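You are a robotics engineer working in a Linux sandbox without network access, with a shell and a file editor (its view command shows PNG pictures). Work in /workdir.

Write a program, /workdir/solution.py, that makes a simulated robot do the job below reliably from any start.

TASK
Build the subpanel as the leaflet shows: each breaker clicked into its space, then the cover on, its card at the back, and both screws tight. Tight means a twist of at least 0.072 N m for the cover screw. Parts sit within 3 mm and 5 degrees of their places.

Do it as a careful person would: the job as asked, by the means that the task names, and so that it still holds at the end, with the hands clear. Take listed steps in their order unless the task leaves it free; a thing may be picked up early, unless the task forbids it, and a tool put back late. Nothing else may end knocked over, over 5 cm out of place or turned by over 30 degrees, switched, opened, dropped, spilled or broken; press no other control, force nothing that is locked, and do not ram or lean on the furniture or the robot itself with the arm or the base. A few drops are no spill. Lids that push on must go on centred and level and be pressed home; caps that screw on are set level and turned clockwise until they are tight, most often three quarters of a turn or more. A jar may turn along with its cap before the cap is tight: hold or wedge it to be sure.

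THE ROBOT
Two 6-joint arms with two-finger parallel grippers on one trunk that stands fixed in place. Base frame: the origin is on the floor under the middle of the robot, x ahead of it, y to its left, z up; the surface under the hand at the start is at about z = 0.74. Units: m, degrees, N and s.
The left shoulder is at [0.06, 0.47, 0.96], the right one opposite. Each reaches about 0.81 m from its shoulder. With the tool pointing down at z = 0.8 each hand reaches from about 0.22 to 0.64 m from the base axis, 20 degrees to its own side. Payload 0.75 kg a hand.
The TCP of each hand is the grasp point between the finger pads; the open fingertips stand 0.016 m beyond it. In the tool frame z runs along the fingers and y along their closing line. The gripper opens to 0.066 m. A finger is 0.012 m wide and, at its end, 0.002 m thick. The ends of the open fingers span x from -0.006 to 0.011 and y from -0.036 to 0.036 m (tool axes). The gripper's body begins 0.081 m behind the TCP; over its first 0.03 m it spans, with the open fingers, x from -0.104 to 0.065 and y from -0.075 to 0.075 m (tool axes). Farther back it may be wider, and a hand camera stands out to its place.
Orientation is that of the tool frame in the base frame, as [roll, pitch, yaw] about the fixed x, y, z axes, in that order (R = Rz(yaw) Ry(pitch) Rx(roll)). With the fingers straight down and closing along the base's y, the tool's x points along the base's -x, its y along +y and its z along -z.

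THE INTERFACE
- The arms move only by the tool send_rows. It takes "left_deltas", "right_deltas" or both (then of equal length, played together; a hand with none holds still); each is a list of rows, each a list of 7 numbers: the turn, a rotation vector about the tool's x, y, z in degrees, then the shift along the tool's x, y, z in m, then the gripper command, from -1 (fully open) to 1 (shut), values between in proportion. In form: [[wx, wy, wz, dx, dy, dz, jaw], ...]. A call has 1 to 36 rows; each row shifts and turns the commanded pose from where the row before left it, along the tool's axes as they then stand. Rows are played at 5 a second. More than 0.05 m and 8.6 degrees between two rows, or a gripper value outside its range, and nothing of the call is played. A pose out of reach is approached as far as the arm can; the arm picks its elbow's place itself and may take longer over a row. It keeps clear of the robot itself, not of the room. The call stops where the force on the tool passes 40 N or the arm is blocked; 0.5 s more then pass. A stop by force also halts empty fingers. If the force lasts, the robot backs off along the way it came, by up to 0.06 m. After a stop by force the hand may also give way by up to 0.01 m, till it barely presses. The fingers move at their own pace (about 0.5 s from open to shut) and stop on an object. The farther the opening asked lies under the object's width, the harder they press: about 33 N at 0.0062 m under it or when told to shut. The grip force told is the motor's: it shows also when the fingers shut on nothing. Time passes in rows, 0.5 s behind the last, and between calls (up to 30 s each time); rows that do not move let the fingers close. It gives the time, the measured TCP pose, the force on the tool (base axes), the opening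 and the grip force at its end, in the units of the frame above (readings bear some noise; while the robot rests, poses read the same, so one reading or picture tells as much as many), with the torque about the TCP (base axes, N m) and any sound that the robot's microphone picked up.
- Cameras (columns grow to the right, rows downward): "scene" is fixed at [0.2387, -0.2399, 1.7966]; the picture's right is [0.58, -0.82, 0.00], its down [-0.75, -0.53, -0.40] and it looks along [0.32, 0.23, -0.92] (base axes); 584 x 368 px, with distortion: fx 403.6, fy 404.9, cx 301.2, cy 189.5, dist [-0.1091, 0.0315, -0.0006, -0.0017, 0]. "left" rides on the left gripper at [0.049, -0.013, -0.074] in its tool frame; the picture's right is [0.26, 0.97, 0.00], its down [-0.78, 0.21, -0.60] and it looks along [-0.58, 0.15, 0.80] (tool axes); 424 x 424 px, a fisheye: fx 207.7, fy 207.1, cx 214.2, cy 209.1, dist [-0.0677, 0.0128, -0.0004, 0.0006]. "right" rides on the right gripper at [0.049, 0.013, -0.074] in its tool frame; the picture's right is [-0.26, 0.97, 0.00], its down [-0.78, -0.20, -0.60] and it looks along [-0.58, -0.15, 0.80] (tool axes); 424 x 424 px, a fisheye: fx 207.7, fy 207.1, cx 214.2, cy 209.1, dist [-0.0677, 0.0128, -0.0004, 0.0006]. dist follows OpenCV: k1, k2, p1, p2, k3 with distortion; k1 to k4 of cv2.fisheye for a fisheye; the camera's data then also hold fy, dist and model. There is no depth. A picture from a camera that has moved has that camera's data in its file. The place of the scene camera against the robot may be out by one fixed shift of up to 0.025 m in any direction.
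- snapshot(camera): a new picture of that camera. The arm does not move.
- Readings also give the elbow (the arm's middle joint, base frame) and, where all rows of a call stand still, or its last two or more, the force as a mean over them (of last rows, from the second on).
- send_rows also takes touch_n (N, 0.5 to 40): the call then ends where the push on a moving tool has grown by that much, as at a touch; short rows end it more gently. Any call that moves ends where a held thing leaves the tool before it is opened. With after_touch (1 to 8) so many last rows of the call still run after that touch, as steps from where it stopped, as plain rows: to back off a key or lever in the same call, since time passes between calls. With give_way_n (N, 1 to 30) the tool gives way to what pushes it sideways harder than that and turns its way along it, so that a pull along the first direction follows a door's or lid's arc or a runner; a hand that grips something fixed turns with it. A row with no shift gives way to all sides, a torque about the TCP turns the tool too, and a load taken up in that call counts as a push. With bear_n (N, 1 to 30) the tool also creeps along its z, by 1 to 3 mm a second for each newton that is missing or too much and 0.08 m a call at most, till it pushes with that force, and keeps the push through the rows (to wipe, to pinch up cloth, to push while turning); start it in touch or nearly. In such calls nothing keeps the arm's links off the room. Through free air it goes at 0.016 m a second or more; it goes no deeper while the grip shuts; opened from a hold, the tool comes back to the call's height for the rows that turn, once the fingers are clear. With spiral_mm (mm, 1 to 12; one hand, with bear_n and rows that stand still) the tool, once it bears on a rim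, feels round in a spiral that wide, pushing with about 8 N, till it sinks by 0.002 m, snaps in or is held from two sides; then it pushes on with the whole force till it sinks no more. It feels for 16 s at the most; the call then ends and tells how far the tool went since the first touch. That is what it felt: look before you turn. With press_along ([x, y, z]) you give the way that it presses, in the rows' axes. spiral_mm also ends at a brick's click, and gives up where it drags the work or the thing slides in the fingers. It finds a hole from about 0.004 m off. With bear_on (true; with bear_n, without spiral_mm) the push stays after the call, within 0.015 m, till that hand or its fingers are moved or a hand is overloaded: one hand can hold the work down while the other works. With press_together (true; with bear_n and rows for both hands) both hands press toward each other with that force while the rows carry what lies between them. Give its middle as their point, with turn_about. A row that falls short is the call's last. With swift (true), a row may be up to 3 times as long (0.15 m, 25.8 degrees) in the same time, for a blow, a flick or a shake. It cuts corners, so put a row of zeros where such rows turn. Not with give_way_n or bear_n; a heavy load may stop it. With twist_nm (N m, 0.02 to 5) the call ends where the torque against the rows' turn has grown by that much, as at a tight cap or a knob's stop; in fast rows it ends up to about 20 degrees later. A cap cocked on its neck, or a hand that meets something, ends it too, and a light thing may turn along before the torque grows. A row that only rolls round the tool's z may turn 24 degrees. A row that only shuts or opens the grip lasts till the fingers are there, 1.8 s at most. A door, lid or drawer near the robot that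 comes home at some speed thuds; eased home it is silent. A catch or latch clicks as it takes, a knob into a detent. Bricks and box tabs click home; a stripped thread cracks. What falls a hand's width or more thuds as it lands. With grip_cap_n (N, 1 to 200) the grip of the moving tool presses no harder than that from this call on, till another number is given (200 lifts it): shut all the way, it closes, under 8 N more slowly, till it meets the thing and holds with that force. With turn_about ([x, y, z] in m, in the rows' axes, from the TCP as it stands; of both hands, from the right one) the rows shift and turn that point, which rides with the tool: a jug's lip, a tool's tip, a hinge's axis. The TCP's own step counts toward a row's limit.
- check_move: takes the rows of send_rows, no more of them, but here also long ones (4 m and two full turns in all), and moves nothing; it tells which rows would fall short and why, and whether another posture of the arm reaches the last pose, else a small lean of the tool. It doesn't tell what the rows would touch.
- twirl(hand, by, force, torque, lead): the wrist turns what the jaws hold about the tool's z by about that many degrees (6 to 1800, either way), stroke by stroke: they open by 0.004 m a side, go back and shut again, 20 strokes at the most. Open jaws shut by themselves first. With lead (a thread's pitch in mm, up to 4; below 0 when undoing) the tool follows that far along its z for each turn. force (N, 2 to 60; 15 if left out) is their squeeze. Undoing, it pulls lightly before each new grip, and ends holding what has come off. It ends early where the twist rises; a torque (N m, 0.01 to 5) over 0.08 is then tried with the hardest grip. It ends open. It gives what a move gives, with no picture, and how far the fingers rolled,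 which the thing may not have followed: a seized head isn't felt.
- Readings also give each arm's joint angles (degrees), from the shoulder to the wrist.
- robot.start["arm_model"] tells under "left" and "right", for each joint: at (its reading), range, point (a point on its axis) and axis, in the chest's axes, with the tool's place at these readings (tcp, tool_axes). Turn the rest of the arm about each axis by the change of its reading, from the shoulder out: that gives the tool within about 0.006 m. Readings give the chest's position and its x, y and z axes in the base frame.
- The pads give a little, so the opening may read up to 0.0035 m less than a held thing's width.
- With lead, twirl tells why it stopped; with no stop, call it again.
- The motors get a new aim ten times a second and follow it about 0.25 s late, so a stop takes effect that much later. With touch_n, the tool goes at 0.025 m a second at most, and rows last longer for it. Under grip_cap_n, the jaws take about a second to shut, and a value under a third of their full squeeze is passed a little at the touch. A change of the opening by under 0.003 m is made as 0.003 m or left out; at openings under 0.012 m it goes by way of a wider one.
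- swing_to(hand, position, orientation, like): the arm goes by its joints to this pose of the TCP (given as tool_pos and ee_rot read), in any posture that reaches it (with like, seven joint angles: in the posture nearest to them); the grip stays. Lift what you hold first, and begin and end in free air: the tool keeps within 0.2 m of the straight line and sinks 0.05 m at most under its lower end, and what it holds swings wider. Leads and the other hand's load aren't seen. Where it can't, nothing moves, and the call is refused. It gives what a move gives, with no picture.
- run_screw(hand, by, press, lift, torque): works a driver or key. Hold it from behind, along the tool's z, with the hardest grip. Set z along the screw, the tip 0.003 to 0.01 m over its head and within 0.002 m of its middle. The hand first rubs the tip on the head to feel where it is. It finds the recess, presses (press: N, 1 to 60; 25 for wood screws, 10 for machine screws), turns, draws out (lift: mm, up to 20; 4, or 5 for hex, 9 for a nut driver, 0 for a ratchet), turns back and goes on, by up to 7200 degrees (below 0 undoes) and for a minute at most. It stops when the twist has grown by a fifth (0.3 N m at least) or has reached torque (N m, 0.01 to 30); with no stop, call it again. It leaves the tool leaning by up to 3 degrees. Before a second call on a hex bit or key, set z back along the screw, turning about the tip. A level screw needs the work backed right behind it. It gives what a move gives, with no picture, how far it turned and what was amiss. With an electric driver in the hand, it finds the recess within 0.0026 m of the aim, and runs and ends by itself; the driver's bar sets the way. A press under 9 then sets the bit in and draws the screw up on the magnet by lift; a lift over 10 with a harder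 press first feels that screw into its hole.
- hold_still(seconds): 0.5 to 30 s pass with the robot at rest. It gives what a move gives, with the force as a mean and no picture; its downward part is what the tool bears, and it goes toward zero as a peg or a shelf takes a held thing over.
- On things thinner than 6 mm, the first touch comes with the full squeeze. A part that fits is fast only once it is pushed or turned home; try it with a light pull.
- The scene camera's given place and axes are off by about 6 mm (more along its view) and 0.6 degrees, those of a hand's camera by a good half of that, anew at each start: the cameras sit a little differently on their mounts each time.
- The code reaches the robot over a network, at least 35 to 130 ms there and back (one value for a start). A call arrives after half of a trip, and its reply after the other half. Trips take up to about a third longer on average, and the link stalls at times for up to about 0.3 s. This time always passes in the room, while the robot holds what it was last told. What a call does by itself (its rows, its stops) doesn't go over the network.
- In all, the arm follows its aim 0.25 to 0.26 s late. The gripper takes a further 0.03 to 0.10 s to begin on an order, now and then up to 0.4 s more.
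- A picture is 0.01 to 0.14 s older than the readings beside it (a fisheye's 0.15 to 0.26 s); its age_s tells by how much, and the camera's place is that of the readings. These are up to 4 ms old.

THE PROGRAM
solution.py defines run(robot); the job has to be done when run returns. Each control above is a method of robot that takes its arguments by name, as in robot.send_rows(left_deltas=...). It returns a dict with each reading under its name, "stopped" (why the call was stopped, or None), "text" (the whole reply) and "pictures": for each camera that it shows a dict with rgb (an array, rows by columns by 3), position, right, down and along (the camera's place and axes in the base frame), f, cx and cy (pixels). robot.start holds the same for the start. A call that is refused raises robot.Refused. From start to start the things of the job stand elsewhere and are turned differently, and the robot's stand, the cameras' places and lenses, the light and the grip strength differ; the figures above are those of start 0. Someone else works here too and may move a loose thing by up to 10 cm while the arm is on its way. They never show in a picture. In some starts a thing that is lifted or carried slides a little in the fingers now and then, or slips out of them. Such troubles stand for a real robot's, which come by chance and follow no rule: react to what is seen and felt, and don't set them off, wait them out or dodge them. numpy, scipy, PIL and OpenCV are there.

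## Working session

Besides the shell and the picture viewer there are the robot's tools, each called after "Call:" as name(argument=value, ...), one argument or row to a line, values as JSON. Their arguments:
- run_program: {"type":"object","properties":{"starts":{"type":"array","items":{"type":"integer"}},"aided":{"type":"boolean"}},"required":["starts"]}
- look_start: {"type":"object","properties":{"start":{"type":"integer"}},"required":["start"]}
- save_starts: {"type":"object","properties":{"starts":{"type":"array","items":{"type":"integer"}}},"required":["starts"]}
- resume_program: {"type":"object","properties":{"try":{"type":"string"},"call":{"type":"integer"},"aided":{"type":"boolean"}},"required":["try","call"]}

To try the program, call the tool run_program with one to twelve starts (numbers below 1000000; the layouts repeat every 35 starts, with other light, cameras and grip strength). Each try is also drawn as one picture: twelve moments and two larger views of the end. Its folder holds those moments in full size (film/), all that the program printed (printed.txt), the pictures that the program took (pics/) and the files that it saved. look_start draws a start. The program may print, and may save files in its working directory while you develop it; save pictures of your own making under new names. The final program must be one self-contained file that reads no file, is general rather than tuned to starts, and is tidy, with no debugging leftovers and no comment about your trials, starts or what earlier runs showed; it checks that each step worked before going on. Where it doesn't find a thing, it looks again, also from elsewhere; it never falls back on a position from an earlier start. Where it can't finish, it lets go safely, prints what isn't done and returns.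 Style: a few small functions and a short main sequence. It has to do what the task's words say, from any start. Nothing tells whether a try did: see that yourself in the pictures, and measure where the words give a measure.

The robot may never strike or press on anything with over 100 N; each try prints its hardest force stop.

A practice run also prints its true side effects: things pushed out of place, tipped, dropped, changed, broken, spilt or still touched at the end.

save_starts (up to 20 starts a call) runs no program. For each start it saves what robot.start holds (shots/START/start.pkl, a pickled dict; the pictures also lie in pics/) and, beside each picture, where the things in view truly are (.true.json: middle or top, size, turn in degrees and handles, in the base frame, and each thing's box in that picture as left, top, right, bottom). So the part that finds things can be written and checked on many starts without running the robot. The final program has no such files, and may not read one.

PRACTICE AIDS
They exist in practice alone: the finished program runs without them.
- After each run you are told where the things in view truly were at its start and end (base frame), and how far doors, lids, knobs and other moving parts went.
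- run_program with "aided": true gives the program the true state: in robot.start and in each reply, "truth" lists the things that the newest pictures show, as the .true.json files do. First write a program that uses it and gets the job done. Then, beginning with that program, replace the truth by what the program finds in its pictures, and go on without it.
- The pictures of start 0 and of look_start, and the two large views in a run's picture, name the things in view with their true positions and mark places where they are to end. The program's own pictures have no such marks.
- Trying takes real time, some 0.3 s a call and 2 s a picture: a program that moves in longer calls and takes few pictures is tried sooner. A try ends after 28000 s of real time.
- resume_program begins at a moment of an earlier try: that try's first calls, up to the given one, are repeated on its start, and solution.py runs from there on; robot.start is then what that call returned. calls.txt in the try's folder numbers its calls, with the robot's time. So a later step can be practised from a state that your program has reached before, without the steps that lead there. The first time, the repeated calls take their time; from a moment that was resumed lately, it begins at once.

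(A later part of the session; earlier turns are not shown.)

```bash
cd /workdir; cat src/f_find.py src/g_plan.py
```

```text
# ---------------------------------------------------------------- finding things

# For each paint: its usual tone, the spread of that, and how much warmer it looks in the shade.
LOOKS = {"wood": (5.0, 0.98, 0.17, 0.6, 0.17, 0.08, 0.4), "pine": (5.1, 1.24, 0.17, 0.3, 0.07, 0.05, 0.6),
         "dark": (4.1, 0.2, 0.04, 0.5, 0.22, 0.1, 0), "white": (5.45, 0.27, 0.09, 0.35, 0.2, 0.08, 0),
         "steel": (5.0, 0.05, 0.06, 0.55, 0.2, 0.08, 0), "floor": (4.4, 0.25, 0.07, 0.6, 0.22, 0.1, 0),
         "black": (3.6, 0.25, 0.03, 0.45, 0.3, 0.12, 0), "metal": (4.7, 0.5, 0.09, 0.8, 0.25, 0.1, 0.5),
         "copper": (4.2, 1.1, 0.0, 0.6, 0.5, 0.15, 0), "orange": (4.75, 2.2, 0.1, 0.7, 0.5, 0.17, 0),
         "red": (4.5, 1.7, -0.62, 0.9, 0.6, 0.22, 0), "blue": (4.6, -1.2, -0.05, 0.9, 0.5, 0.12, 0),
         "yellow": (4.8, 2.1, 0.68, 0.9, 0.7, 0.22, 0), "green": (4.5, -0.05, 0.88, 0.8, 0.35, 0.33, 0)}
LOOK = np.array([LOOKS[name] for name in PAINTS], np.float32)
UPS = {"driver": [X], **{colour: [Z, -Y, Y, X, -X] for colour in COLOURS}}


def likeness(tones, paint):
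    """How well tones fit a paint, from 0 to 1."""
    miss = tones - LOOK[paint, :3]
    miss[..., 1] += LOOK[paint, 6] * miss[..., 0]
    miss /= LOOK[paint, 3:6]
    return np.minimum(1, np.exp(0.5 - 0.5 * np.einsum("...c,...c", miss, miss)))


def sight(view, points):
    """How well a view shows upward faces at these points."""
    away = view.camera[:3, 3] - points
    square = np.einsum("...c,...c", away, away)
    return sample(view.clear, view.pixels(points)) * np.maximum(away[..., 2], 0) ** 4 / square ** 3


def resting(thing, spot, yaw, up=None):
    """The thing on the bench at a spot, turned by `yaw`; `up` is the direction in its own frame that points up."""
    R = thing.pose[:3, :3] if up is None else Rotation.align_vectors([Z], [up])[0].as_matrix()
    placed = thing.at(frame(rot(Z, yaw) @ R))
    return placed.at(shift(*(spot - placed.middle)[:2], BENCH - placed.lowest) @ placed.pose)


def probes(thing, cell):
    """For each paint that shows from above, points that have it; the wood right around the thing counts too."""
    reach = thing.solid.radius + 5 * cell
    points = grid(-reach, reach, -reach, reach, cell / 2, 1.2)
    depth, paint = thing.solid.cast(apply(inv(thing.pose), points.reshape(-1, 3)), -thing.pose[2:3, :3])
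    height, paint = (1.2 - depth).reshape(points.shape[:2]), paint.reshape(points.shape[:2])
    low = abs(height - BENCH) < 0.09
    away = cv2.distanceTransform(np.uint8(~low), cv2.DIST_L2, 3)
    paint = np.where(low, paint, np.where((away > 3) & (away < 8) & np.isinf(height), PAINT["wood"], HIDDEN))
    points[..., 2] = np.where(low, height, BENCH)
    groups = {}
    for number in np.unique(paint[paint < HIDDEN]):
        inner = cv2.erode(np.uint8(paint == number), np.ones((3, 3)))
        if inner.sum() >= 4:
            groups[number] = np.random.default_rng(0).permutation(points[inner > 0])[:36 if inner.sum() > 99 else 8]
    return groups


class Scan:
    """Maps of the paints that several views show at each height over a part of the bench."""

    def __init__(self, views, area, cell):
        self.views, self.cell, self.points = views, cell, grid(*area, cell).astype(np.float32)
        self.level = functools.lru_cache(None)(self.level)

    def level(self, number):
        points = self.points + np.float32(1.5 * self.cell * number * Z)
        maps, total = np.zeros((HIDDEN,) + points.shape[:2], np.float32), np.full(points.shape[:2], 0.1)
        for view in self.views:
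            weight = sight(view, points)
            seen = weight > 0.3
            if seen.any():
                tones = sample(view.tones, view.pixels(points))[seen]
                maps[:, seen] += likeness(tones, np.arange(HIDDEN)[:, None]) * weight[seen]
                total[seen] += weight[seen]
        return np.float32(maps / total)

    def candidates(self, sought):
        """The likely poses of a thing, best first."""
        found, (rows, columns, _) = [], self.points.shape
        for up in UPS.get(sought.name, [Z]):
            thing = resting(sought, np.zeros(3), 0, up)
            groups, pad = probes(thing, self.cell), int(thing.solid.radius / self.cell) + 8
            padded = functools.lru_cache(None)(lambda level, paint: np.pad(self.level(level)[paint], pad))
            best, angle = np.zeros((2, rows, columns), np.float32)
            limit = 45 if thing.name in ("box", "leaflet") else 180
            for yaw in np.arange(-limit, limit, min(15, 130 * self.cell / thing.solid.radius)):
                score = np.ones_like(best)
                for paint, points in groups.items():
                    cells = np.round((points @ rot(Z, yaw).T - BENCH * Z) / self.cell / [1, 1, 1.5]).astype(int)
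                    score *= 0.05 + sum(padded(k, paint)[pad + i:pad + i + rows, pad + j:pad + j + columns]
                                        for i, j, k in cells) / len(cells)
                angle[score > best], best = yaw, np.maximum(best, score)
            for i, j in np.argwhere((best == cv2.dilate(best, np.ones((9, 9)))) & (best > 0.15 ** len(groups))):
                found.append((best[i, j] ** (1 / len(groups)), self.points[i, j], angle[i, j], thing))
        return (resting(thing, spot, yaw) for _, spot, yaw, thing in sorted(found, key=lambda hit: -hit[0]))


def agreement(thing, views, others):
    """How well the views show each of the thing's paints where it should be, from 0 to 1."""
    points, total, weight = apply(thing.pose, thing.solid.inner), np.zeros(HIDDEN + 1), np.zeros(HIDDEN + 1)
    for view in views:
        away = points - view.camera[:3, 3]
        _, paint, owner = trace(view, unit(away), [thing] + [other for other in others if other is not thing])
        own = (owner == 0) & (paint < HIDDEN)
        if own.any():
            near = 1 / norm(away[own], axis=1) ** 3
            np.add.at(total, paint[own], near * likeness(sample(view.tones, view.pixels(points[own])), paint[own]))
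            np.add.at(weight, paint[own], near)
    shown = weight > 0.01 * weight.sum()
    return np.average(total[shown] / weight[shown], weights=weight[shown] ** 0.25) if shown.any() else 0.0


def best_views(thing, views, count=6):
    points = apply(thing.pose, thing.solid.inner)
    return sorted(views, key=lambda view: -sight(view, points).mean())[:count]


def from_above(views, points, measure, sharpness=1):
    """A map of some measure of the tones that the views show at these points."""
    points, total, weight = np.float32(points), 0, 0.1 ** sharpness
    for view in views:
        seen = sight(view, points)[..., None] ** sharpness
        total, weight = total + seen * measure(sample(view.tones, view.pixels(points))), weight + seen
    return np.float32(total / weight)


def fit(thing, views, others, **options):
    """Refines a thing's pose and tells how well it then matches the views, from 0 to 1."""
    return refine(thing, views, others, **options) * agreement(thing, views, others)


def covered(point, things, margin=0.008):
    return any((abs(apply(inv(thing.pose), point) - thing.solid.middle) < thing.solid.half + margin).all()
               for thing in things)


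def find_things(views, sought):
    """As many as it can of the sought things, where these views show them."""
    scan, found = Scan(views, AREA, 0.004), []
    for group in (["box"], ["cover"], ["leaflet"], COLOURS, ["driver"]):
        missing, options = [thing.name for thing in sought if thing.name in group], []
        for name, thing in {thing.name: thing for thing in sought if thing.name in group}.items():
            if name == "leaflet":
                options += itertools.islice((option for option in scan.candidates(thing) if option.room(found) > 0), 10)
            else:
                options += itertools.islice(scan.candidates(thing), 3 * missing.count(name) + 2)
        options = [option for option in options if not covered(option.middle, found)]
        reach = (24, 12, 4) if "leaflet" in group else (10, 4)
        scores = [fit(option, best_views(option, views), found, reach=reach) for option in options]
        for k in np.argsort(scores)[::-1]:
            if scores[k] > 0.2 and options[k].name in missing and not covered(options[k].middle, found):
                found.append(options[k])
                missing.remove(options[k].name)
    for thing in found:
        refine(thing, best_views(thing, views), found, reach=(4, 3))
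    return found


def find_holder(views, things, area, cell=0.0015):
    """The screws' wooden holder: a dark hole with the four edges of a block around it."""
    points = grid(*area, cell, BENCH + 0.019)
    tones = from_above(views, points, lambda tones: tones, 2)
    ring = cv2.circle(np.zeros((9, 9), np.uint8), (4, 4), 4, 1)
    dots = (cv2.erode(tones[..., 0], ring) - tones[..., 0]) * (cv2.blur(tones[..., 1], (9, 9)) > 0.6)
    run = np.linspace(-0.8, 0.8, 15)[:, None]
    sides = np.array([[(HOLDER.half + out) * (a * X + b * Y + run * (b * X + a * Y)) for out in (-0.002, 0.002)]
                      for a, b in ((1, 0), (-1, 0), (0, 1), (0, -1))])
    best = (0.1, [])
    for i, j in np.argwhere((dots == cv2.dilate(dots, np.ones((9, 9)))) & (dots > 0.3)):
        for yaw in range(0, 360, 3) if not covered(points[i, j], things) else ():
            pose = frame(rot(Z, yaw), points[i, j]) @ shift(0, 0.02, -0.019)
            seen = sample(tones, (apply(pose, sides) - points[0, 0])[..., 1::-1] / cell)
            edges = np.prod(norm(np.median(seen[:, 0] - seen[:, 1], axis=1), axis=1) + 0.02) ** 0.25
            best = max(best, (edges * dots[i, j], [Thing("holder", HOLDER, pose)]), key=lambda hit: hit[0])
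    return best[1]


def find_screws(views, things, area, cell=0.00125):
    """Whatever may be a screw, the likeliest first: grey bars on the bench and grey heads over the holder's holes."""
    def greyness(tones):
        return np.clip(3.65 - 0.3 * tones[..., :1] - 2 * tones[..., 1:2], 0, 1)
    points, offsets = grid(*area, cell, BENCH + 0.003), grid(*[-18 * cell, 18.5 * cell] * 2, cell)
    level = from_above(views, points, greyness)[..., 0]
    best, angle = np.zeros((2,) + level.shape, np.float32)
    for yaw in range(0, 180, 10):
        local, score = (offsets @ rot(Z, yaw))[..., :2], 1
        beyond = abs(local) - [0.01, 0.0025]
        for axis, sign in itertools.product((0, 1), (1, -1)):
            band = (sign * local[..., axis] >= 0) & (beyond[..., 1 - axis] < 0)
            inner, outer = (band & (abs(beyond[..., axis] - at) < 0.004) for at in (-0.004, 0.006))
            score = np.minimum(score, cv2.filter2D(level, -1, np.float32(inner / inner.sum() - outer / outer.sum())))
        angle[score > best], best = yaw, np.maximum(best, score)
    found = [(best[i, j], resting(Thing("screw", SCREW, frame(rot(Y, 82))), points[i, j], angle[i, j]))
             for i, j in np.argwhere((best == cv2.dilate(best, np.ones((15, 15)))) & (best > 0.22))
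             if not covered(points[i, j], things, 0.005)]
    for holder, side in itertools.product([thing for thing in things if thing.name == "holder"], (1, -1)):
        screw = Thing("screw", SCREW, holder.pose @ shift(0, 0.02 * side, 0.009))
        found.append((from_above(views, apply(screw.pose, SCREW.inner[40:]), greyness).mean() - 0.3, screw))
    return [screw for _, screw in sorted(found, key=lambda hit: -hit[0])]


def upright(thing):
    return thing.pose[2, 2] > 0.9


def in_metal(view):
    """A view that shows nothing but how metallic each pixel looks."""
    plain = copy.copy(view)
    plain.tones = TONES[PAINT["wood"]] + view.metal[..., None] * (TONES[PAINT["metal"]] - TONES[PAINT["wood"]])
    return plain


def fit_screw(screw, views, others, turns):
    """Moves a screw, turned by one of these angles, onto the metal in the views; tells how well it then matches."""
    def cover(pose, own, moves):
        return np.mean([sample(view.metal, view.pixels(apply(pose, own) + moves)).mean(1) for view in views], axis=0)
    ends = [] if upright(screw) else [np.array([0.003 * Y, -0.003 * Y, 0 * Y]) + z * Z for z in (-0.006, 0.029)]
    for span, yaws in ((0.003 if upright(screw) else 0.008, turns), (0.0012, range(-8, 9, 2))):
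        moves, best = grid(*[-span, 1.01 * span] * 2, span / 6, 0).reshape(-1, 1, 3), (-1, None)
        for yaw in yaws:
            pose = shift(*screw.middle) @ frame(rot(Z, yaw)) @ shift(*-screw.middle) @ screw.pose
            share = cover(pose, SCREW_FILL, moves) - 0.5 * sum(cover(pose, end, moves) for end in ends)
            best = max(best, (share.max(), shift(*moves[share.argmax(), 0]) @ pose), key=lambda hit: hit[0])
        screw.pose = best[1]
    refine(screw, [in_metal(view) for view in views], others, LYING, reach=(3, 2))
    return best[0]


# ---------------------------------------------------------------- grips, places and ways

LIMITS = np.array([[-120, -80, 12, -135, 14, -168], [120, 67, 160, 135, 122, 168]])
REACH = 0.596
CLEAR_HEIGHT = BENCH + 0.12
TIP = shift(0.003, 0, 0.0165)
TAB = np.array([-49.6, 0, 14.5])
SPOTS = grid(0.26, 0.62, -0.58, 0.49, 0.02).reshape(-1, 3)

Grip = collections.namedtuple("Grip", "frame width opening")


def pinches(tip, toward, closing, width, spare):
    """The two grips, in a thing's frame (mm), whose fingers point one way and close along another."""
    R = np.array([np.cross(closing, toward), closing, toward]).T
    return [Grip(frame(R @ rot(Z, flip), np.divide(tip, 1000)) @ inv(TIP), width / 1000, min(OPEN, (width + spare) / 1000))
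            for flip in (0, 180)]


def leaning(tip, closing, tilts, width, spare, onward=0.0):
    """Grips from above that lean about their closing line; the fingers' lowest corner is level with `tip`."""
    grips = []
    for tilt in [s * tilt for tilt in tilts for s in ((1, -1) if tilt else (1,))]:
        toward = rot(closing, tilt) @ -Z
        grips += pinches(tip + onward * toward * [1, 1, 0] + 6 * norm(toward[:2]) * Z, toward, closing, width, spare)
    return grips


def nose_grips(breaker, tilts):
    """Grips on the ends of a breaker's nose that keep the fingers off its shoulders."""
    half = 1000 * breaker.solid.half[1]
    depth = min(20, half + 5)
    return [grip for tilt in tilts for grip in leaning(
        (60.3 + depth * max(0, np.tan(np.radians(tilt - 70)))) * Z, X, [tilt], 43, 15, depth - half)]


def end_grips(breaker):
    """Grips across a lying breaker's foot and shoulder."""
    side, half = np.sign(breaker.pose[2, 1]), 1000 * breaker.solid.half[1]
    return [grip for tilt in (30, 20, 45, 55) for end in (1, -1) for grip in pinches(
        (end * (24.5 + 6 * np.cos(np.radians(tilt))), side * (half - 17), 29.3),
        rot(Z, -end * side * tilt) @ (-side * Y), Z, 58.5, 8)]


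def grips_for(thing):
    """The ways to hold a thing, the best first."""
    if thing.name == "driver":
        return [grip for roll in (0, 20, -20) for tilt in (0, 20, -20, 40, -40) for toward in [rot(Z, roll) @ rot(Y, tilt) @ -X]
                for grip in pinches(48 * Z + (6 - abs(roll) / 10) * toward, toward, rot(Z, roll) @ Y, 31, 13)]
    if thing.name == "cover":
        return (leaning(TAB, X, (25, 10, 40, 55), 10.6, 20) + leaning(TAB, Y, (25, 10, 40, 55), 42, 18))
    if thing.name == "screw" and upright(thing):
        return [grip for yaw in range(0, 360, 20) for grip in screw_grips(43, yaw)]
    if thing.name == "screw":
        return [grip for tilt in (43, 65, 90, 115, 135) for grip in screw_grips(tilt)]
    if abs(thing.pose[2, 1]) > 0.9:
        return nose_grips(thing, (55, 65, 75, 90)) + end_grips(thing)
    sides = [grip for tilt in range(-135, 136, 15) for toward in [rot(Y, tilt) @ -Z] if toward @ thing.pose[2, :3] < -0.45
             for grip in pinches(38 * Z + 5 * toward, toward, Y, 2000 * thing.solid.half[1], 16)]
    return nose_grips(thing, (0, 20, 35, 50)) * int(thing.pose[2, 2] > 0.9) + sides


def screw_grips(tilt, yaw=0):
    """Grips on a screw's head with the fingers' corners; at tilt 0 they would point along the screw."""
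    toward, closing = rot(Z, yaw) @ rot(Y, -tilt) @ -Z, rot(Z, yaw) @ Y
    return pinches(20.2 * Z + 3.2 * toward + 3.2 * np.sign(90 - tilt) * np.cross(closing, toward), toward, closing, 7.9, 14)


def reaches(arm, M, spare=0):
    """Whether the arm reaches a tool frame with so many mm and degrees to spare."""
    if not 0.25 < stretch(arm.hand, M) < REACH - spare / 1000 or M[0, 3] - WRIST * M[0, 2] < 0.14:
        return False
    q = arm.joints_for(M)
    return (q > LIMITS[0] + spare).all() and (q < LIMITS[1] - spare).all()


def backed(M, distance):
    return M @ shift(0, 0, -distance)


def raised(hand, M, height):
    """A tool frame lifted, and drawn toward the shoulder if the arm is too short for that."""
    wrist = M[:3, 3] - WRIST * M[:3, 2] + height * Z - SHOULDER[hand]
    pull = min(0, np.sqrt(REACH ** 2 - wrist[2] ** 2) / norm(wrist[:2]) - 1)
    return shift(*(pull * wrist[:2]), height) @ M


def can_grip(arm, thing, grip, others, margin=0.003):
    """Whether the open hand reaches this grip and has room on its way to it."""
    M = thing.pose @ grip.frame
    if not (reaches(arm, M) and reaches(arm, backed(M, 0.035))) or hand_at(M, grip.opening).lowest < BENCH - 0.001:
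        return False
    if any(norm(gap(M, F) * POSE_WEIGHT) < 10 for F in arm.blocked):
        return False
    ways = [M, backed(M, 0.035), raised(arm.hand, M, 0.04), raised(arm.hand, backed(M, 0.035), 0.04)]
    return all(hand_at(F, grip.opening).room(others, margin) >= margin for F in ways)


def overhead(arm, M, load, things):
    """A tool frame moved up, and back from the leaflet, till the hand and its load clear everything."""
    for _ in range(20):
        parts = [hand_at(M, OPEN)] + [thing.at(M @ inv(grip.frame)) for thing, grip in load]
        short = CLEAR_HEIGHT - min(part.lowest for part in parts)
        near = [thing.name for thing in things if short < 0.001 and thing.room(parts, 0.02) < 0.02]
        if short < 0.001 and not near:
            break
        inward = 0.015 * unit((SHOULDER[arm.hand] - M[:3, 3]) * [1, 1, 0])
        M = shift(*inward) @ M if "leaflet" in near else raised(arm.hand, M, max(short, 0.01 * bool(near)))
    return M


def route(arm, M, load, things):
    """Joint angles from where the arm is, up, across and down to a tool frame."""
    def joints(F):
        return np.clip(arm.joints_for(F), LIMITS[0] - 3, LIMITS[1] + 3)
    A, B = overhead(arm, arm.tool, load, things), overhead(arm, M, load, things)
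    count = int(abs((joints(B) - joints(A)) / [5, 5, 5, 7, 7, 8]).max()) + 2
    across = [overhead(arm, forward(arm.hand, q + arm.error[:6]), load, things)
              for q in np.linspace(joints(A), joints(B), count)[1:]]
    return [joints(F) for F in between(arm.tool, A, 0.02) + across + between(B, M, 0.015)]


def vantages(arm, point, distance, things):
    """Tool frames clear of everything from which the hand's camera sees a point well, the best first."""
    for farther, lean, slant, roll in itertools.product((0, 0.03, 0.06, 0.1), (5, 20, 35, 50), (0, -20, 20), (0, -70, 70, -140, 140)):
        M = pointing(arm.hand, point, lean, slant, roll)
        camera = M @ arm.mount
        sight_line = unit(camera[:3, 2] - 0.5 * camera[:3, 1])
        M[:3, 3] += point - (distance + farther) * sight_line - camera[:3, 3]
        hand = hand_at(M, OPEN)
        if reaches(arm, M, 3) and hand.lowest > BENCH + 0.02 and hand.room(things) > 0.015:
            yield M


def free_spots(others, home):
    """Spots on the bench, the roomy ones near `home` first."""
    room = np.min([other.solid.distance(apply(inv(other.pose), SPOTS + 0.005 * Z)) for other in others], axis=0)
    order = np.argsort(0.2 * norm(SPOTS[:, :2] - home, axis=1) - np.minimum(room, 0.08))
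    return SPOTS[order][room[order] > 0.03]


def strain(arm, M):
    """How far the arm is from an easy posture, and its camera from looking down."""
    return abs(arm.joints_for(M)[3:] - [0, 65, 0]) @ [1, 0.7, 0.15] + 40 * (M @ arm.mount)[2, 2]


def find_place(arm, thing, grip, up, others, spots, good, keep_out):
    """A place on the bench where this arm can set the thing down, and that `good` accepts."""
    turned = [resting(thing, np.zeros(3), yaw, up) for yaw in range(0, 360, 15)]
    tools = np.array([option.pose @ grip.frame for option in turned])
    if hand_at(tools[0], grip.opening).lowest < BENCH - 0.001:
        return None
    wrists = tools[:, :3, 3] - WRIST * tools[:, :3, 2] - SHOULDER[arm.hand]
    for spot in spots * [1, 1, 0]:
        places = [turned[k].at(shift(*spot) @ turned[k].pose)
                  for k in np.flatnonzero(norm(wrists + spot, axis=1) < REACH - 0.015)]
        places = [place for place in places if reaches(arm, place.pose @ grip.frame, 12)]
        for place in sorted(places, key=lambda option: strain(arm, option.pose @ grip.frame)):
            if place.room(others + keep_out, 0.02) >= 0.02 and can_grip(arm, place, grip, others, 0.01) and good(place):
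                return place
    return None


def in_the_way(things, thing, goal, margin):
    """Those things that the thing would come too close to as it slides to a goal."""
    steps = [thing.at(pose) for pose in between(thing.pose, goal, 0.02, 5)]
    return [other for other in things if other.room(steps) < min(margin, other.room([thing]) - 0.002)]


def zone(things):
    """The convex space that these things take up."""
    corners = np.vstack([apply(thing.pose, thing.solid.corners) for thing in things])
    return Thing("zone", Solid([("zone", 1000 * corners[ConvexHull(corners).vertices])], 12), np.eye(4))
```

```bash
cd /workdir; cat src/h_act.py src/i_arrange.py
```

```text
# ---------------------------------------------------------------- looking, taking and putting

# Hand poses about the shoulder: azimuth toward the middle, radius, height, lean, slant and roll.
SURVEY = ((-8, 0.36, 0.96, -10, 15, 0), (15, 0.32, 0.98, -15, -20, 45), (52, 0.42, 0.97, -10, 0, 85),
          (55, 0.55, 0.93, 15, 20, 115), (36, 0.65, 0.92, 35, 0, 160), (5, 0.65, 0.92, 35, 0, 160),
          (12, 0.50, 0.94, 5, -25, 70), (25, 0.52, 0.92, -5, 0, 0), (52, 0.52, 0.96, -5, -10, -20),
          (35, 0.40, 0.95, 10, 25, -70), (0, 0.50, 0.94, 15, -20, -105), (18, 0.65, 0.92, 35, 0, -160))
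TRIES = 3
WEIGHTS = {"cover": 4.8, "green": 2.0, "screw": 0.0}
SEEN_BEFORE = np.array([0.005, 0.005, 0.0005, 0.2, 0.2, 4])
HEAD = 0.0202 * Z
AROUND = ((15, 0), (-15, 0), (0, 15), (0, -15))
ONE_SPACE_OFF = [(0, 25.4 * spaces) for spaces in (-3, -2, -1, 1, 2, 3)]


class Setback(Exception):
    """A step has gone wrong, and the things have to be found again."""


class Workshop:
    """The arms, the things as they were last seen, and the parts that are not yet built in."""

    def __init__(self, robot, kit):
        self.arms = self.right, self.left = Arm(robot, "right"), Arm(robot, "left")
        self.kit = [Thing(name, SOLIDS[name], np.eye(4)) for name in kit]
        self.things, self.stale, self.calibrated, self.middle = [], True, False, None
        self.swings, self.entered, self.tight = itertools.cycle((0, -12, 8, -5, 4)), set(), set()

    def named(self, *names):
        return [thing for thing in self.things if thing.name in names]

    def one(self, name):
        if not self.named(name):
            raise Setback(f"the {name} is not in sight")
        return self.named(name)[0]

    def others(self, thing):
        return [other for other in self.things if other is not thing]

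    def use_up(self, part):
        self.things.remove(part)
        self.kit.remove(next(other for other in self.kit if other.name == part.name))


def travel(shop, arm, M, load=()):
    """Takes a hand over everything to a tool frame, with the other arm out of the way."""
    for other in shop.arms:
        if other is not arm and not other.parked:
            park(shop, other)
    things = [thing for thing in shop.things if thing not in [held for held, _ in load]]
    if arm.unsure:
        arm.line(overhead(arm, arm.tool, load, things))
        arm.sync()
    arm.parked = False
    if not arm.follow(route(arm, M, load, things)):
        raise Setback(f"the {arm.hand} arm was stopped on its way")


def park(shop, arm):
    arm.parked = True
    M = pointing(arm.hand, SHOULDER[arm.hand] * [1, 1.1, 0] + [0.26, 0, 1.02])
    if arm.unsure:
        arm.line(overhead(arm, arm.tool, (), shop.things))
        arm.sync()
    arm.follow(route(arm, M, (), shop.things))


def tour(shop, arm, swing):
    """Pictures of this arm's half of the bench, and with each where the camera sits on the hand as read."""
    side, shots = -np.sign(SHOULDER[arm.hand][1]), []
    arm.grip(OPEN)
    for azimuth, radius, height, lean, slant, roll in SURVEY:
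        spot = SHOULDER[arm.hand] * [1, 1, 0] + radius * rot(Z, side * (azimuth + swing))[:, 0] + height * Z
        travel(shop, arm, pointing(arm.hand, spot, lean, side * slant, side * roll))
        arm.rest()
        picture = arm.picture()
        shots.append((picture, inv(read_pose(arm.reply, arm.hand)) @ camera_frame(picture)))
    if not shop.calibrated:
        arm.mount = nudged(arm.mount, np.mean([gap(arm.mount, mount) for _, mount in shots], axis=0))
    return [arm.view(picture) for picture, _ in shots]


def look_round(shop, point, distance, count):
    """Close views of a point from several sides."""
    views = []
    for arm in sorted(shop.arms, key=lambda arm: norm(point - SHOULDER[arm.hand])):
        for M in itertools.islice(vantages(arm, point, distance, shop.things), 40):
            toward = unit(point - (M @ arm.mount)[:3, 3])
            if len(views) < count and all(toward @ unit(point - view.camera[:3, 3]) < 0.95 for view in views):
                arm.grip(OPEN)
                travel(shop, arm, M)
                views.append(arm.look())
        if views:
            break
    return views


def inspect(shop, screw):
    """Looks closely at what may be a screw; tells whether it is one."""
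    views = look_round(shop, screw.middle, 0.125, 3)
    match = fit_screw(screw, views, shop.things, [0] if upright(screw) else range(0, 360, 10)) if views else 0
    for view in views:
        note(shop, view, screw, "inspect", match)
    return match > 0.35


def survey(shop):
    """Finds everything on the bench, looking again from elsewhere while a part is missing."""
    views, wanted = [], collections.Counter(part.name for part in shop.kit)
    for swing in itertools.islice(shop.swings, 3):
        views += tour(shop, shop.right, swing) + tour(shop, shop.left, swing)
        if not shop.calibrated:
            errors = {arm.hand: arm.error for arm in shop.arms}
            calibrate(views, {arm.hand: arm.mount for arm in shop.arms}, errors)
            shop.right.error, shop.left.error, shop.calibrated = errors["right"], errors["left"], True
        shop.things = find_things(views, shop.kit) + [Thing("stand", STAND, np.eye(4))]
        if all(len(shop.named(name)) == wanted[name] for name in ("box", "cover", *COLOURS)):
            break
    shop.middle = shop.one("box").middle[1] if shop.middle is None else shop.middle
    shop.things += find_holder(views, shop.things, (0.4, 0.8, shop.middle - 0.55, shop.middle + 0.55))
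    for screw in find_screws(views, shop.things, (0.2, 0.82, shop.middle - 0.6, shop.middle + 0.6))[:6]:
        if len(shop.named("screw")) < wanted["screw"] and inspect(shop, screw):
            shop.things.append(screw)
    shop.stale = False
    keep(views, shop)
    log("surveyed", *[(t.name, t.middle.round(3)) for t in shop.things])


def confirm(shop, view, thing, loose=SEEN_BEFORE, guesses=(), about=None):
    """Corrects the pose of a thing that should be in this view; `guesses` are shifts (mm) to try besides."""
    others, best = shop.others(thing), (0.07, None)
    start = levelled(thing.pose, BENCH) if thing.name == "box" else thing.pose
    for number, guess in enumerate([(0, 0), *guesses]):
        option = thing.at(shift(*rot(Z, heading(start[:3, 0])) @ np.r_[guess, 0] / 1000) @ start)
        if thing.name == "screw":
            match = fit_screw(option, [view], others, (-10, 0, 10)) - 0.25
        else:
            edges = refine(option, [view], others, loose, about, (16, 6, 3))
            match = (edges > 0.3) * edges * agreement(option, [view], others) / (1.15 if number else 1)
        best = max(best, (match, option.pose), key=lambda hit: hit[0])
    before, thing.pose = thing.pose, thing.pose if best[1] is None else best[1]
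    note(shop, view, thing, "confirm", best[0], before)
    if best[1] is None:
        raise Setback(f"the {thing.name} is not where it was")


def check_hold(arm, thing, grip):
    if abs(arm.opening - grip.width) > min(0.005, grip.width / 4):
        raise Setback(f"the {thing.name} is not in the fingers")


def held_as(shop, arm, view, thing, grip):
    """The grip as the hand's camera shows it."""
    check_hold(arm, thing, grip)
    thing.pose = before = view.tool @ inv(grip.frame)
    if thing.name == "screw":
        return grip
    options = {reach: thing.at(before) for reach in ((6, 3), (12, 5, 3), (24, 8, 3))}
    match, reach = max((refine(option, [view], shop.others(thing), IN_HAND, view.tool @ TIP, reach) - reach[0] / 500, reach)
                       for reach, option in options.items())
    thing.pose = options[reach].pose if match > 0.3 else before
    note(shop, view, thing, "held", match, before)
    return grip._replace(frame=inv(thing.pose) @ view.tool)


def advance(arm, M, step=0.006):
    """Goes straight to a tool frame; if something is in the way it backs off and keeps clear of that frame from then on."""
    start = arm.tool
    if not arm.line(M, step) or arm.settle(M, 3, 3) > 8:
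        log("blocked", gap(arm.tool, M) * [1000, 1000, 1000, 1, 1, 1], arm.force)
        arm.blocked.append(M)
        arm.line(start, free=False)
        raise Setback(f"something is in the {arm.hand} hand's way")


def approach(shop, arm, thing, grip):
    """Brings the open fingers round a thing."""
    arm.grip(grip.opening)
    travel(shop, arm, backed(thing.pose @ grip.frame, 0.035))
    confirm(shop, arm.look(), thing, guesses={"box": ONE_SPACE_OFF, "screw": ()}.get(thing.name, AROUND))
    M = thing.pose @ grip.frame
    advance(arm, backed(M, 0.025))
    advance(arm, lifted(M, 0.002) if thing.name == "screw" else M)
    arm.settle(lifted(M, 0.002) if thing.name == "screw" else M, 1.2, 3)
    if thing.name == "screw":
        arm.press([M] * 2, -1.5 * Z * (not upright(thing)))


def take(shop, arm, thing, grip):
    """Grips a thing; gives the grip as it came out."""
    approach(shop, arm, thing, grip)
    arm.grip(0)
    arm.load, arm.holding = WEIGHTS.get(thing.name, 1.0), (thing, grip, thing.at(thing.pose))
    note(shop, None, thing, "taken", arm.opening, arm.tool @ inv(grip.frame))
    check_hold(arm, thing, grip)
    if thing.name == "screw":
        view = arm.look()
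        thing.pose = before = shift(*-apply(inv(view.tool) @ thing.pose, HEAD)[1] * view.tool[:3, 1]) @ thing.pose
        match = refine(thing, [in_metal(view)], shop.things, LYING * [0.5, 0.5, 1, 1, 1, 1], shift(*apply(thing.pose, HEAD)), (5, 3, 2))
        note(shop, view, thing, "pinched", match, before)
        grip = grip._replace(frame=inv(thing.pose) @ view.tool)
        arm.line(raised(arm.hand, arm.tool, 0.016), 0.004, free=False)
    return grip


def let_go(arm, grip):
    arm.load, arm.holding = 0.0, None
    arm.grip(grip.opening)
    arm.line(backed(arm.tool, 0.035), 0.006, free=False)


def put(shop, arm, thing, grip, place):
    travel(shop, arm, lifted(place.pose @ grip.frame, 0.025), [(thing, grip)])
    grip = held_as(shop, arm, arm.look(), thing, grip)
    M = place.pose @ grip.frame
    advance(arm, lifted(M, 0.005))
    arm.settle(lifted(M, 0.005), 1.5, 2)
    arm.line(lifted(M, -0.0015), 0.002, free=False)
    let_go(arm, grip)
    thing.pose = place.pose
    if thing.name != "screw":
        confirm(shop, arm.look(), thing)
    elif not inspect(shop, thing):
        raise Setback("the screw has rolled away")


def set_down(shop):
    """Empties both hands: what is still held goes back to where it was taken."""
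    for arm in shop.arms:
        if arm.holding:
            with contextlib.suppress(Setback):
                check_hold(arm, *arm.holding[:2])
                put(shop, arm, *arm.holding)
        if arm.holding:
            let_go(arm, arm.holding[1])


def persist(shop, step, *arguments):
    """Does a step; after a setback it empties the hands, looks round and tries again."""
    for tries_left in range(TRIES, -1, -1):
        try:
            if shop.stale:
                survey(shop)
            return step(shop, *arguments)
        except Setback as setback:
            print(f"setback: {setback}")
            log("SETBACK", setback)
            set_down(shop)
            shop.stale = True
            if not tries_left:
                raise


# ---------------------------------------------------------------- arranging the bench

STATION = shift(0.32, -0.085, BENCH)
LOOSE = COLOURS + ("driver", "screw")
PINCHED = np.array([0.003, 0.003, 0.0005, 0.2, 0.2, 8])
TOP_GRIP = leaning(60.3 * Z, X, [0], 43, 15)[1]


def nearest_first(shop, thing):
    return sorted(shop.arms, key=lambda arm: norm(thing.middle - SHOULDER[arm.hand]))


def move(shop, thing, ups, good, keep_out=(), home=None):
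    """Sets a thing down at a place that `good` accepts, if a hand can; tells whether it did."""
    others, grips = shop.others(thing), grips_for(thing)
    for arm in shop.arms if thing.name in ("driver", "screw") else nearest_first(shop, thing):
        spots = free_spots(others + list(keep_out), thing.middle[:2] if home is None else home[arm.hand])
        spots = spots[abs(spots[:, 1] - shop.middle) < 0.56]
        spots = spots[norm((spots - SHOULDER["right"])[:, :2], axis=1) < {ready: 0.58, passed_over: 0.69}.get(good, 2)]
        for pair in zip(grips[::2], grips[1::2]):
            for grip in sorted(pair, key=lambda grip: strain(arm, thing.pose @ grip.frame)):
                for up in ups if can_grip(arm, thing, grip, others) else ():
                    place = find_place(arm, thing, grip, up, others, spots,
                                       lambda place: good(shop, place, others, 0.01), list(keep_out))
                    if place:
                        put(shop, arm, thing, take(shop, arm, thing, grip), place)
                        return True
    return False


def drag(shop, arm, thing, grip, goal):
    """Slides a thing over the bench by a grip, in short stretches with a look after each."""
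    approach(shop, arm, thing, grip)
    lead = np.zeros(3)
    for _ in range(8 if abs(arm.grip(0) - grip.width) < min(0.005, 0.7 * grip.width) else 0):
        away = gap(thing.pose, goal) * [1, 1, 0, 0, 0, 1]
        if norm(away[:2]) < 0.01 and abs(away[5]) < 12:
            break
        M = nudged(thing.pose, away / max(1, norm(away[:2]) / 0.09, abs(away[5]) / 30)) @ grip.frame
        held = inv(arm.tool) @ thing.pose
        arm.line(shift(*lead) @ M, 0.012, free=False)
        lead = np.clip((lead + M[:3, 3] - arm.tool[:3, 3]) * [0.7, 0.7, 0], -0.02, 0.02)
        log("drag lead", lead, arm.force)
        thing.pose = levelled(arm.tool @ held, BENCH)
        confirm(shop, arm.look(), thing, PINCHED, about=shift(*arm.tool[:3, 3]))
    arm.press([arm.tool], np.zeros(3))
    let_go(arm, grip)
    confirm(shop, arm.look(), thing)


def draw_near(shop, thing):
    """Draws a thing toward a shoulder with the fingertips, on it or behind it; tells whether there was a way."""
    arm, others = nearest_first(shop, thing)[0], shop.others(thing)
    inward, opening = unit((SHOULDER[arm.hand] - thing.middle) * [1, 1, 0]), 0.0
    if thing.name == "cover":
        tip = max(apply(thing.pose, np.array([(x, y, SHEET) for x in (-50, 50) for y in (-75, 75)]) / 1000), key=inward.dot)
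    elif thing.name == "screw":
        tip, opening = apply(thing.pose, 0.0135 * Z) - 0.016 * inward - 0.003 * Z, 0.008
    else:
        tip = apply(thing.pose, 0.036 * Z) + thing.solid.half[1] * Z
    for length, veer, lean in itertools.product((0.09, 0.05), (0, 25, -25, 50, -50, 70, -70), (20, 35, 50, 60)):
        way = shift(*rot(Z, veer) @ inward * length)
        M = pointing(arm.hand, tip, lean) @ inv(TIP)
        M = lifted(M, tip[2] - hand_at(M, opening).lowest)
        if (all(reaches(arm, F, 10) and hand_at(F, opening).room(others) > 0.005 for F in between(M, way @ M, 0.03) + [M])
                and not in_the_way(others, thing, way @ thing.pose, 0.005)):
            arm.grip(opening)
            travel(shop, arm, lifted(M, 0.025))
            advance(arm, lifted(M, 0.01))
            if arm.line(M, 0.004, free=False):
                arm.press([M] * 3 + between(M, way @ M, 0.006), -(3.5 + 1.6 * WEIGHTS.get(thing.name, 1.0)) * Z)
            log("drawn", thing.name, gap(way @ M, arm.tool) * [1000, 1000, 1000, 1, 1, 1], arm.force)
            arm.line(raised(arm.hand, arm.tool, 0.03), free=False)
            survey(shop)
            return True
    return False


def ready(shop, breaker, others, margin=0.003):
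    """Whether a breaker stands where the right hand can take it from above."""
    return (upright(breaker) and reaches(shop.right, breaker.pose @ TOP_GRIP.frame, 1000 * margin)
            and can_grip(shop.right, breaker, TOP_GRIP, others, margin))


def passed_over(shop, breaker, others, margin=0.003):
    """Whether a breaker stands where the right hand can take it by leaning."""
    return upright(breaker) and any(
        reaches(shop.right, breaker.pose @ grip.frame, 1000 * margin) and can_grip(shop.right, breaker, grip, others, margin)
        for grip in nose_grips(breaker, [35]))


def handy(shop, thing, others, margin=0.003):
    """Whether a thing lies so that it is easily taken again."""
    arm = nearest_first(shop, thing)[0]
    grips = nose_grips(thing, [35 if upright(thing) else 55]) if thing.name in COLOURS else grips_for(thing)[:2]
    return any(reaches(arm, thing.pose @ grip.frame, 20) and can_grip(arm, thing, grip, others, margin) for grip in grips)


def put_aside(shop, thing, keep_out):
    if thing.name == "driver":
        return any(move(shop, thing, [None], good, keep_out, {"left": (0.1, 0.6), "right": (0.15, -0.7)})
                   for good in (driver_grip, handy))
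    if thing.name == "screw":
        return move(shop, thing, [None], handy, keep_out, {"left": (0.45, 0), "right": (0.42, -0.5)})
    return move(shop, thing, [Z], ready, keep_out) or move(shop, thing, [Z, None, -Y, Y], handy, keep_out)


def make_room(shop, thing, keep_out=()):
    """Takes the nearest neighbour that can be moved away from a thing."""
    around = zone([thing.at(shift(x, y, 0) @ thing.pose) for x, y in itertools.product((-0.08, 0.08), repeat=2)])
    near = [other for other in shop.named(*LOOSE) if other is not thing and other.room([around]) < 0.01]
    return any(put_aside(shop, other, [around, *keep_out]) for other in sorted(near, key=lambda other: other.room([thing], 0.2)))


def clear_away(shop, keep_out):
    """Moves as many loose things as it can out of some spaces."""
    for _ in range(12):
        blocking = [thing for thing in shop.named(*LOOSE) if thing.room(keep_out) < 0.012]
        if not (any(put_aside(shop, thing, keep_out) for thing in blocking)
                or any(make_room(shop, thing, keep_out) for thing in blocking)):
            return


def stand_ready(shop, colour):
    """A breaker of this colour that stands ready for the right hand."""
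    for _ in range(8):
        breakers = sorted(shop.named(colour), key=lambda thing: norm(thing.middle - SHOULDER["right"]))
        lying = [breaker for breaker in breakers if not upright(breaker)]
        for breaker in breakers:
            if ready(shop, breaker, shop.others(breaker)):
                return breaker
        if not (any(move(shop, breaker, [Z], ready) for breaker in breakers)
                or any(move(shop, breaker, [Z], passed_over) for breaker in breakers
                       if not passed_over(shop, breaker, shop.others(breaker)))
                or any(move(shop, breaker, [Z], handy) for breaker in lying)
                or any(move(shop, breaker, [None, Z, -Y, Y], handy) for breaker in breakers
                       if not handy(shop, breaker, shop.others(breaker)))
                or any(make_room(shop, breaker) for breaker in breakers)
                or any(draw_near(shop, breaker) for breaker in lying)):
            break
    raise Setback(f"no {colour} breaker can be taken")


def station_box(shop):
    """Draws the box by its front wall to where both arms can work on it."""
    for _ in range(4):
        box = shop.one("box")
        away = gap(box.pose, STATION)
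        if norm(away[:2]) < 0.015 and abs(away[5]) < 14:
            return
        way = between(box.pose, STATION, 0.012, 1)
        options = [(arm, grip) for grip in leaning((-78.5, 0, 54), X, (25, 35, 45), 2.5, 22) for arm in shop.arms
                   if all(reaches(arm, F @ grip.frame, 4) for F in [box.pose] + way)
                   and reaches(arm, backed(box.pose @ grip.frame, 0.035))]
        if not options:
            break
        arm, grip = min(options, key=lambda option: sum(strain(option[0], F @ option[1].frame) for F in (box.pose, STATION)))
        hands = [hand_at(backed(F @ grip.frame, back), grip.opening) for F in (box.pose, STATION) for back in (0, 0.035)]
        clear_away(shop, [zone([box] + [box.at(shift(0, y, 0) @ STATION) for y in (-0.03, 0.04)]), zone(hands)])
        if in_the_way(shop.named(*LOOSE), box, STATION, 0):
            break
        drag(shop, arm, box, grip, STATION)
    raise Setback("the box cannot be drawn near")
```

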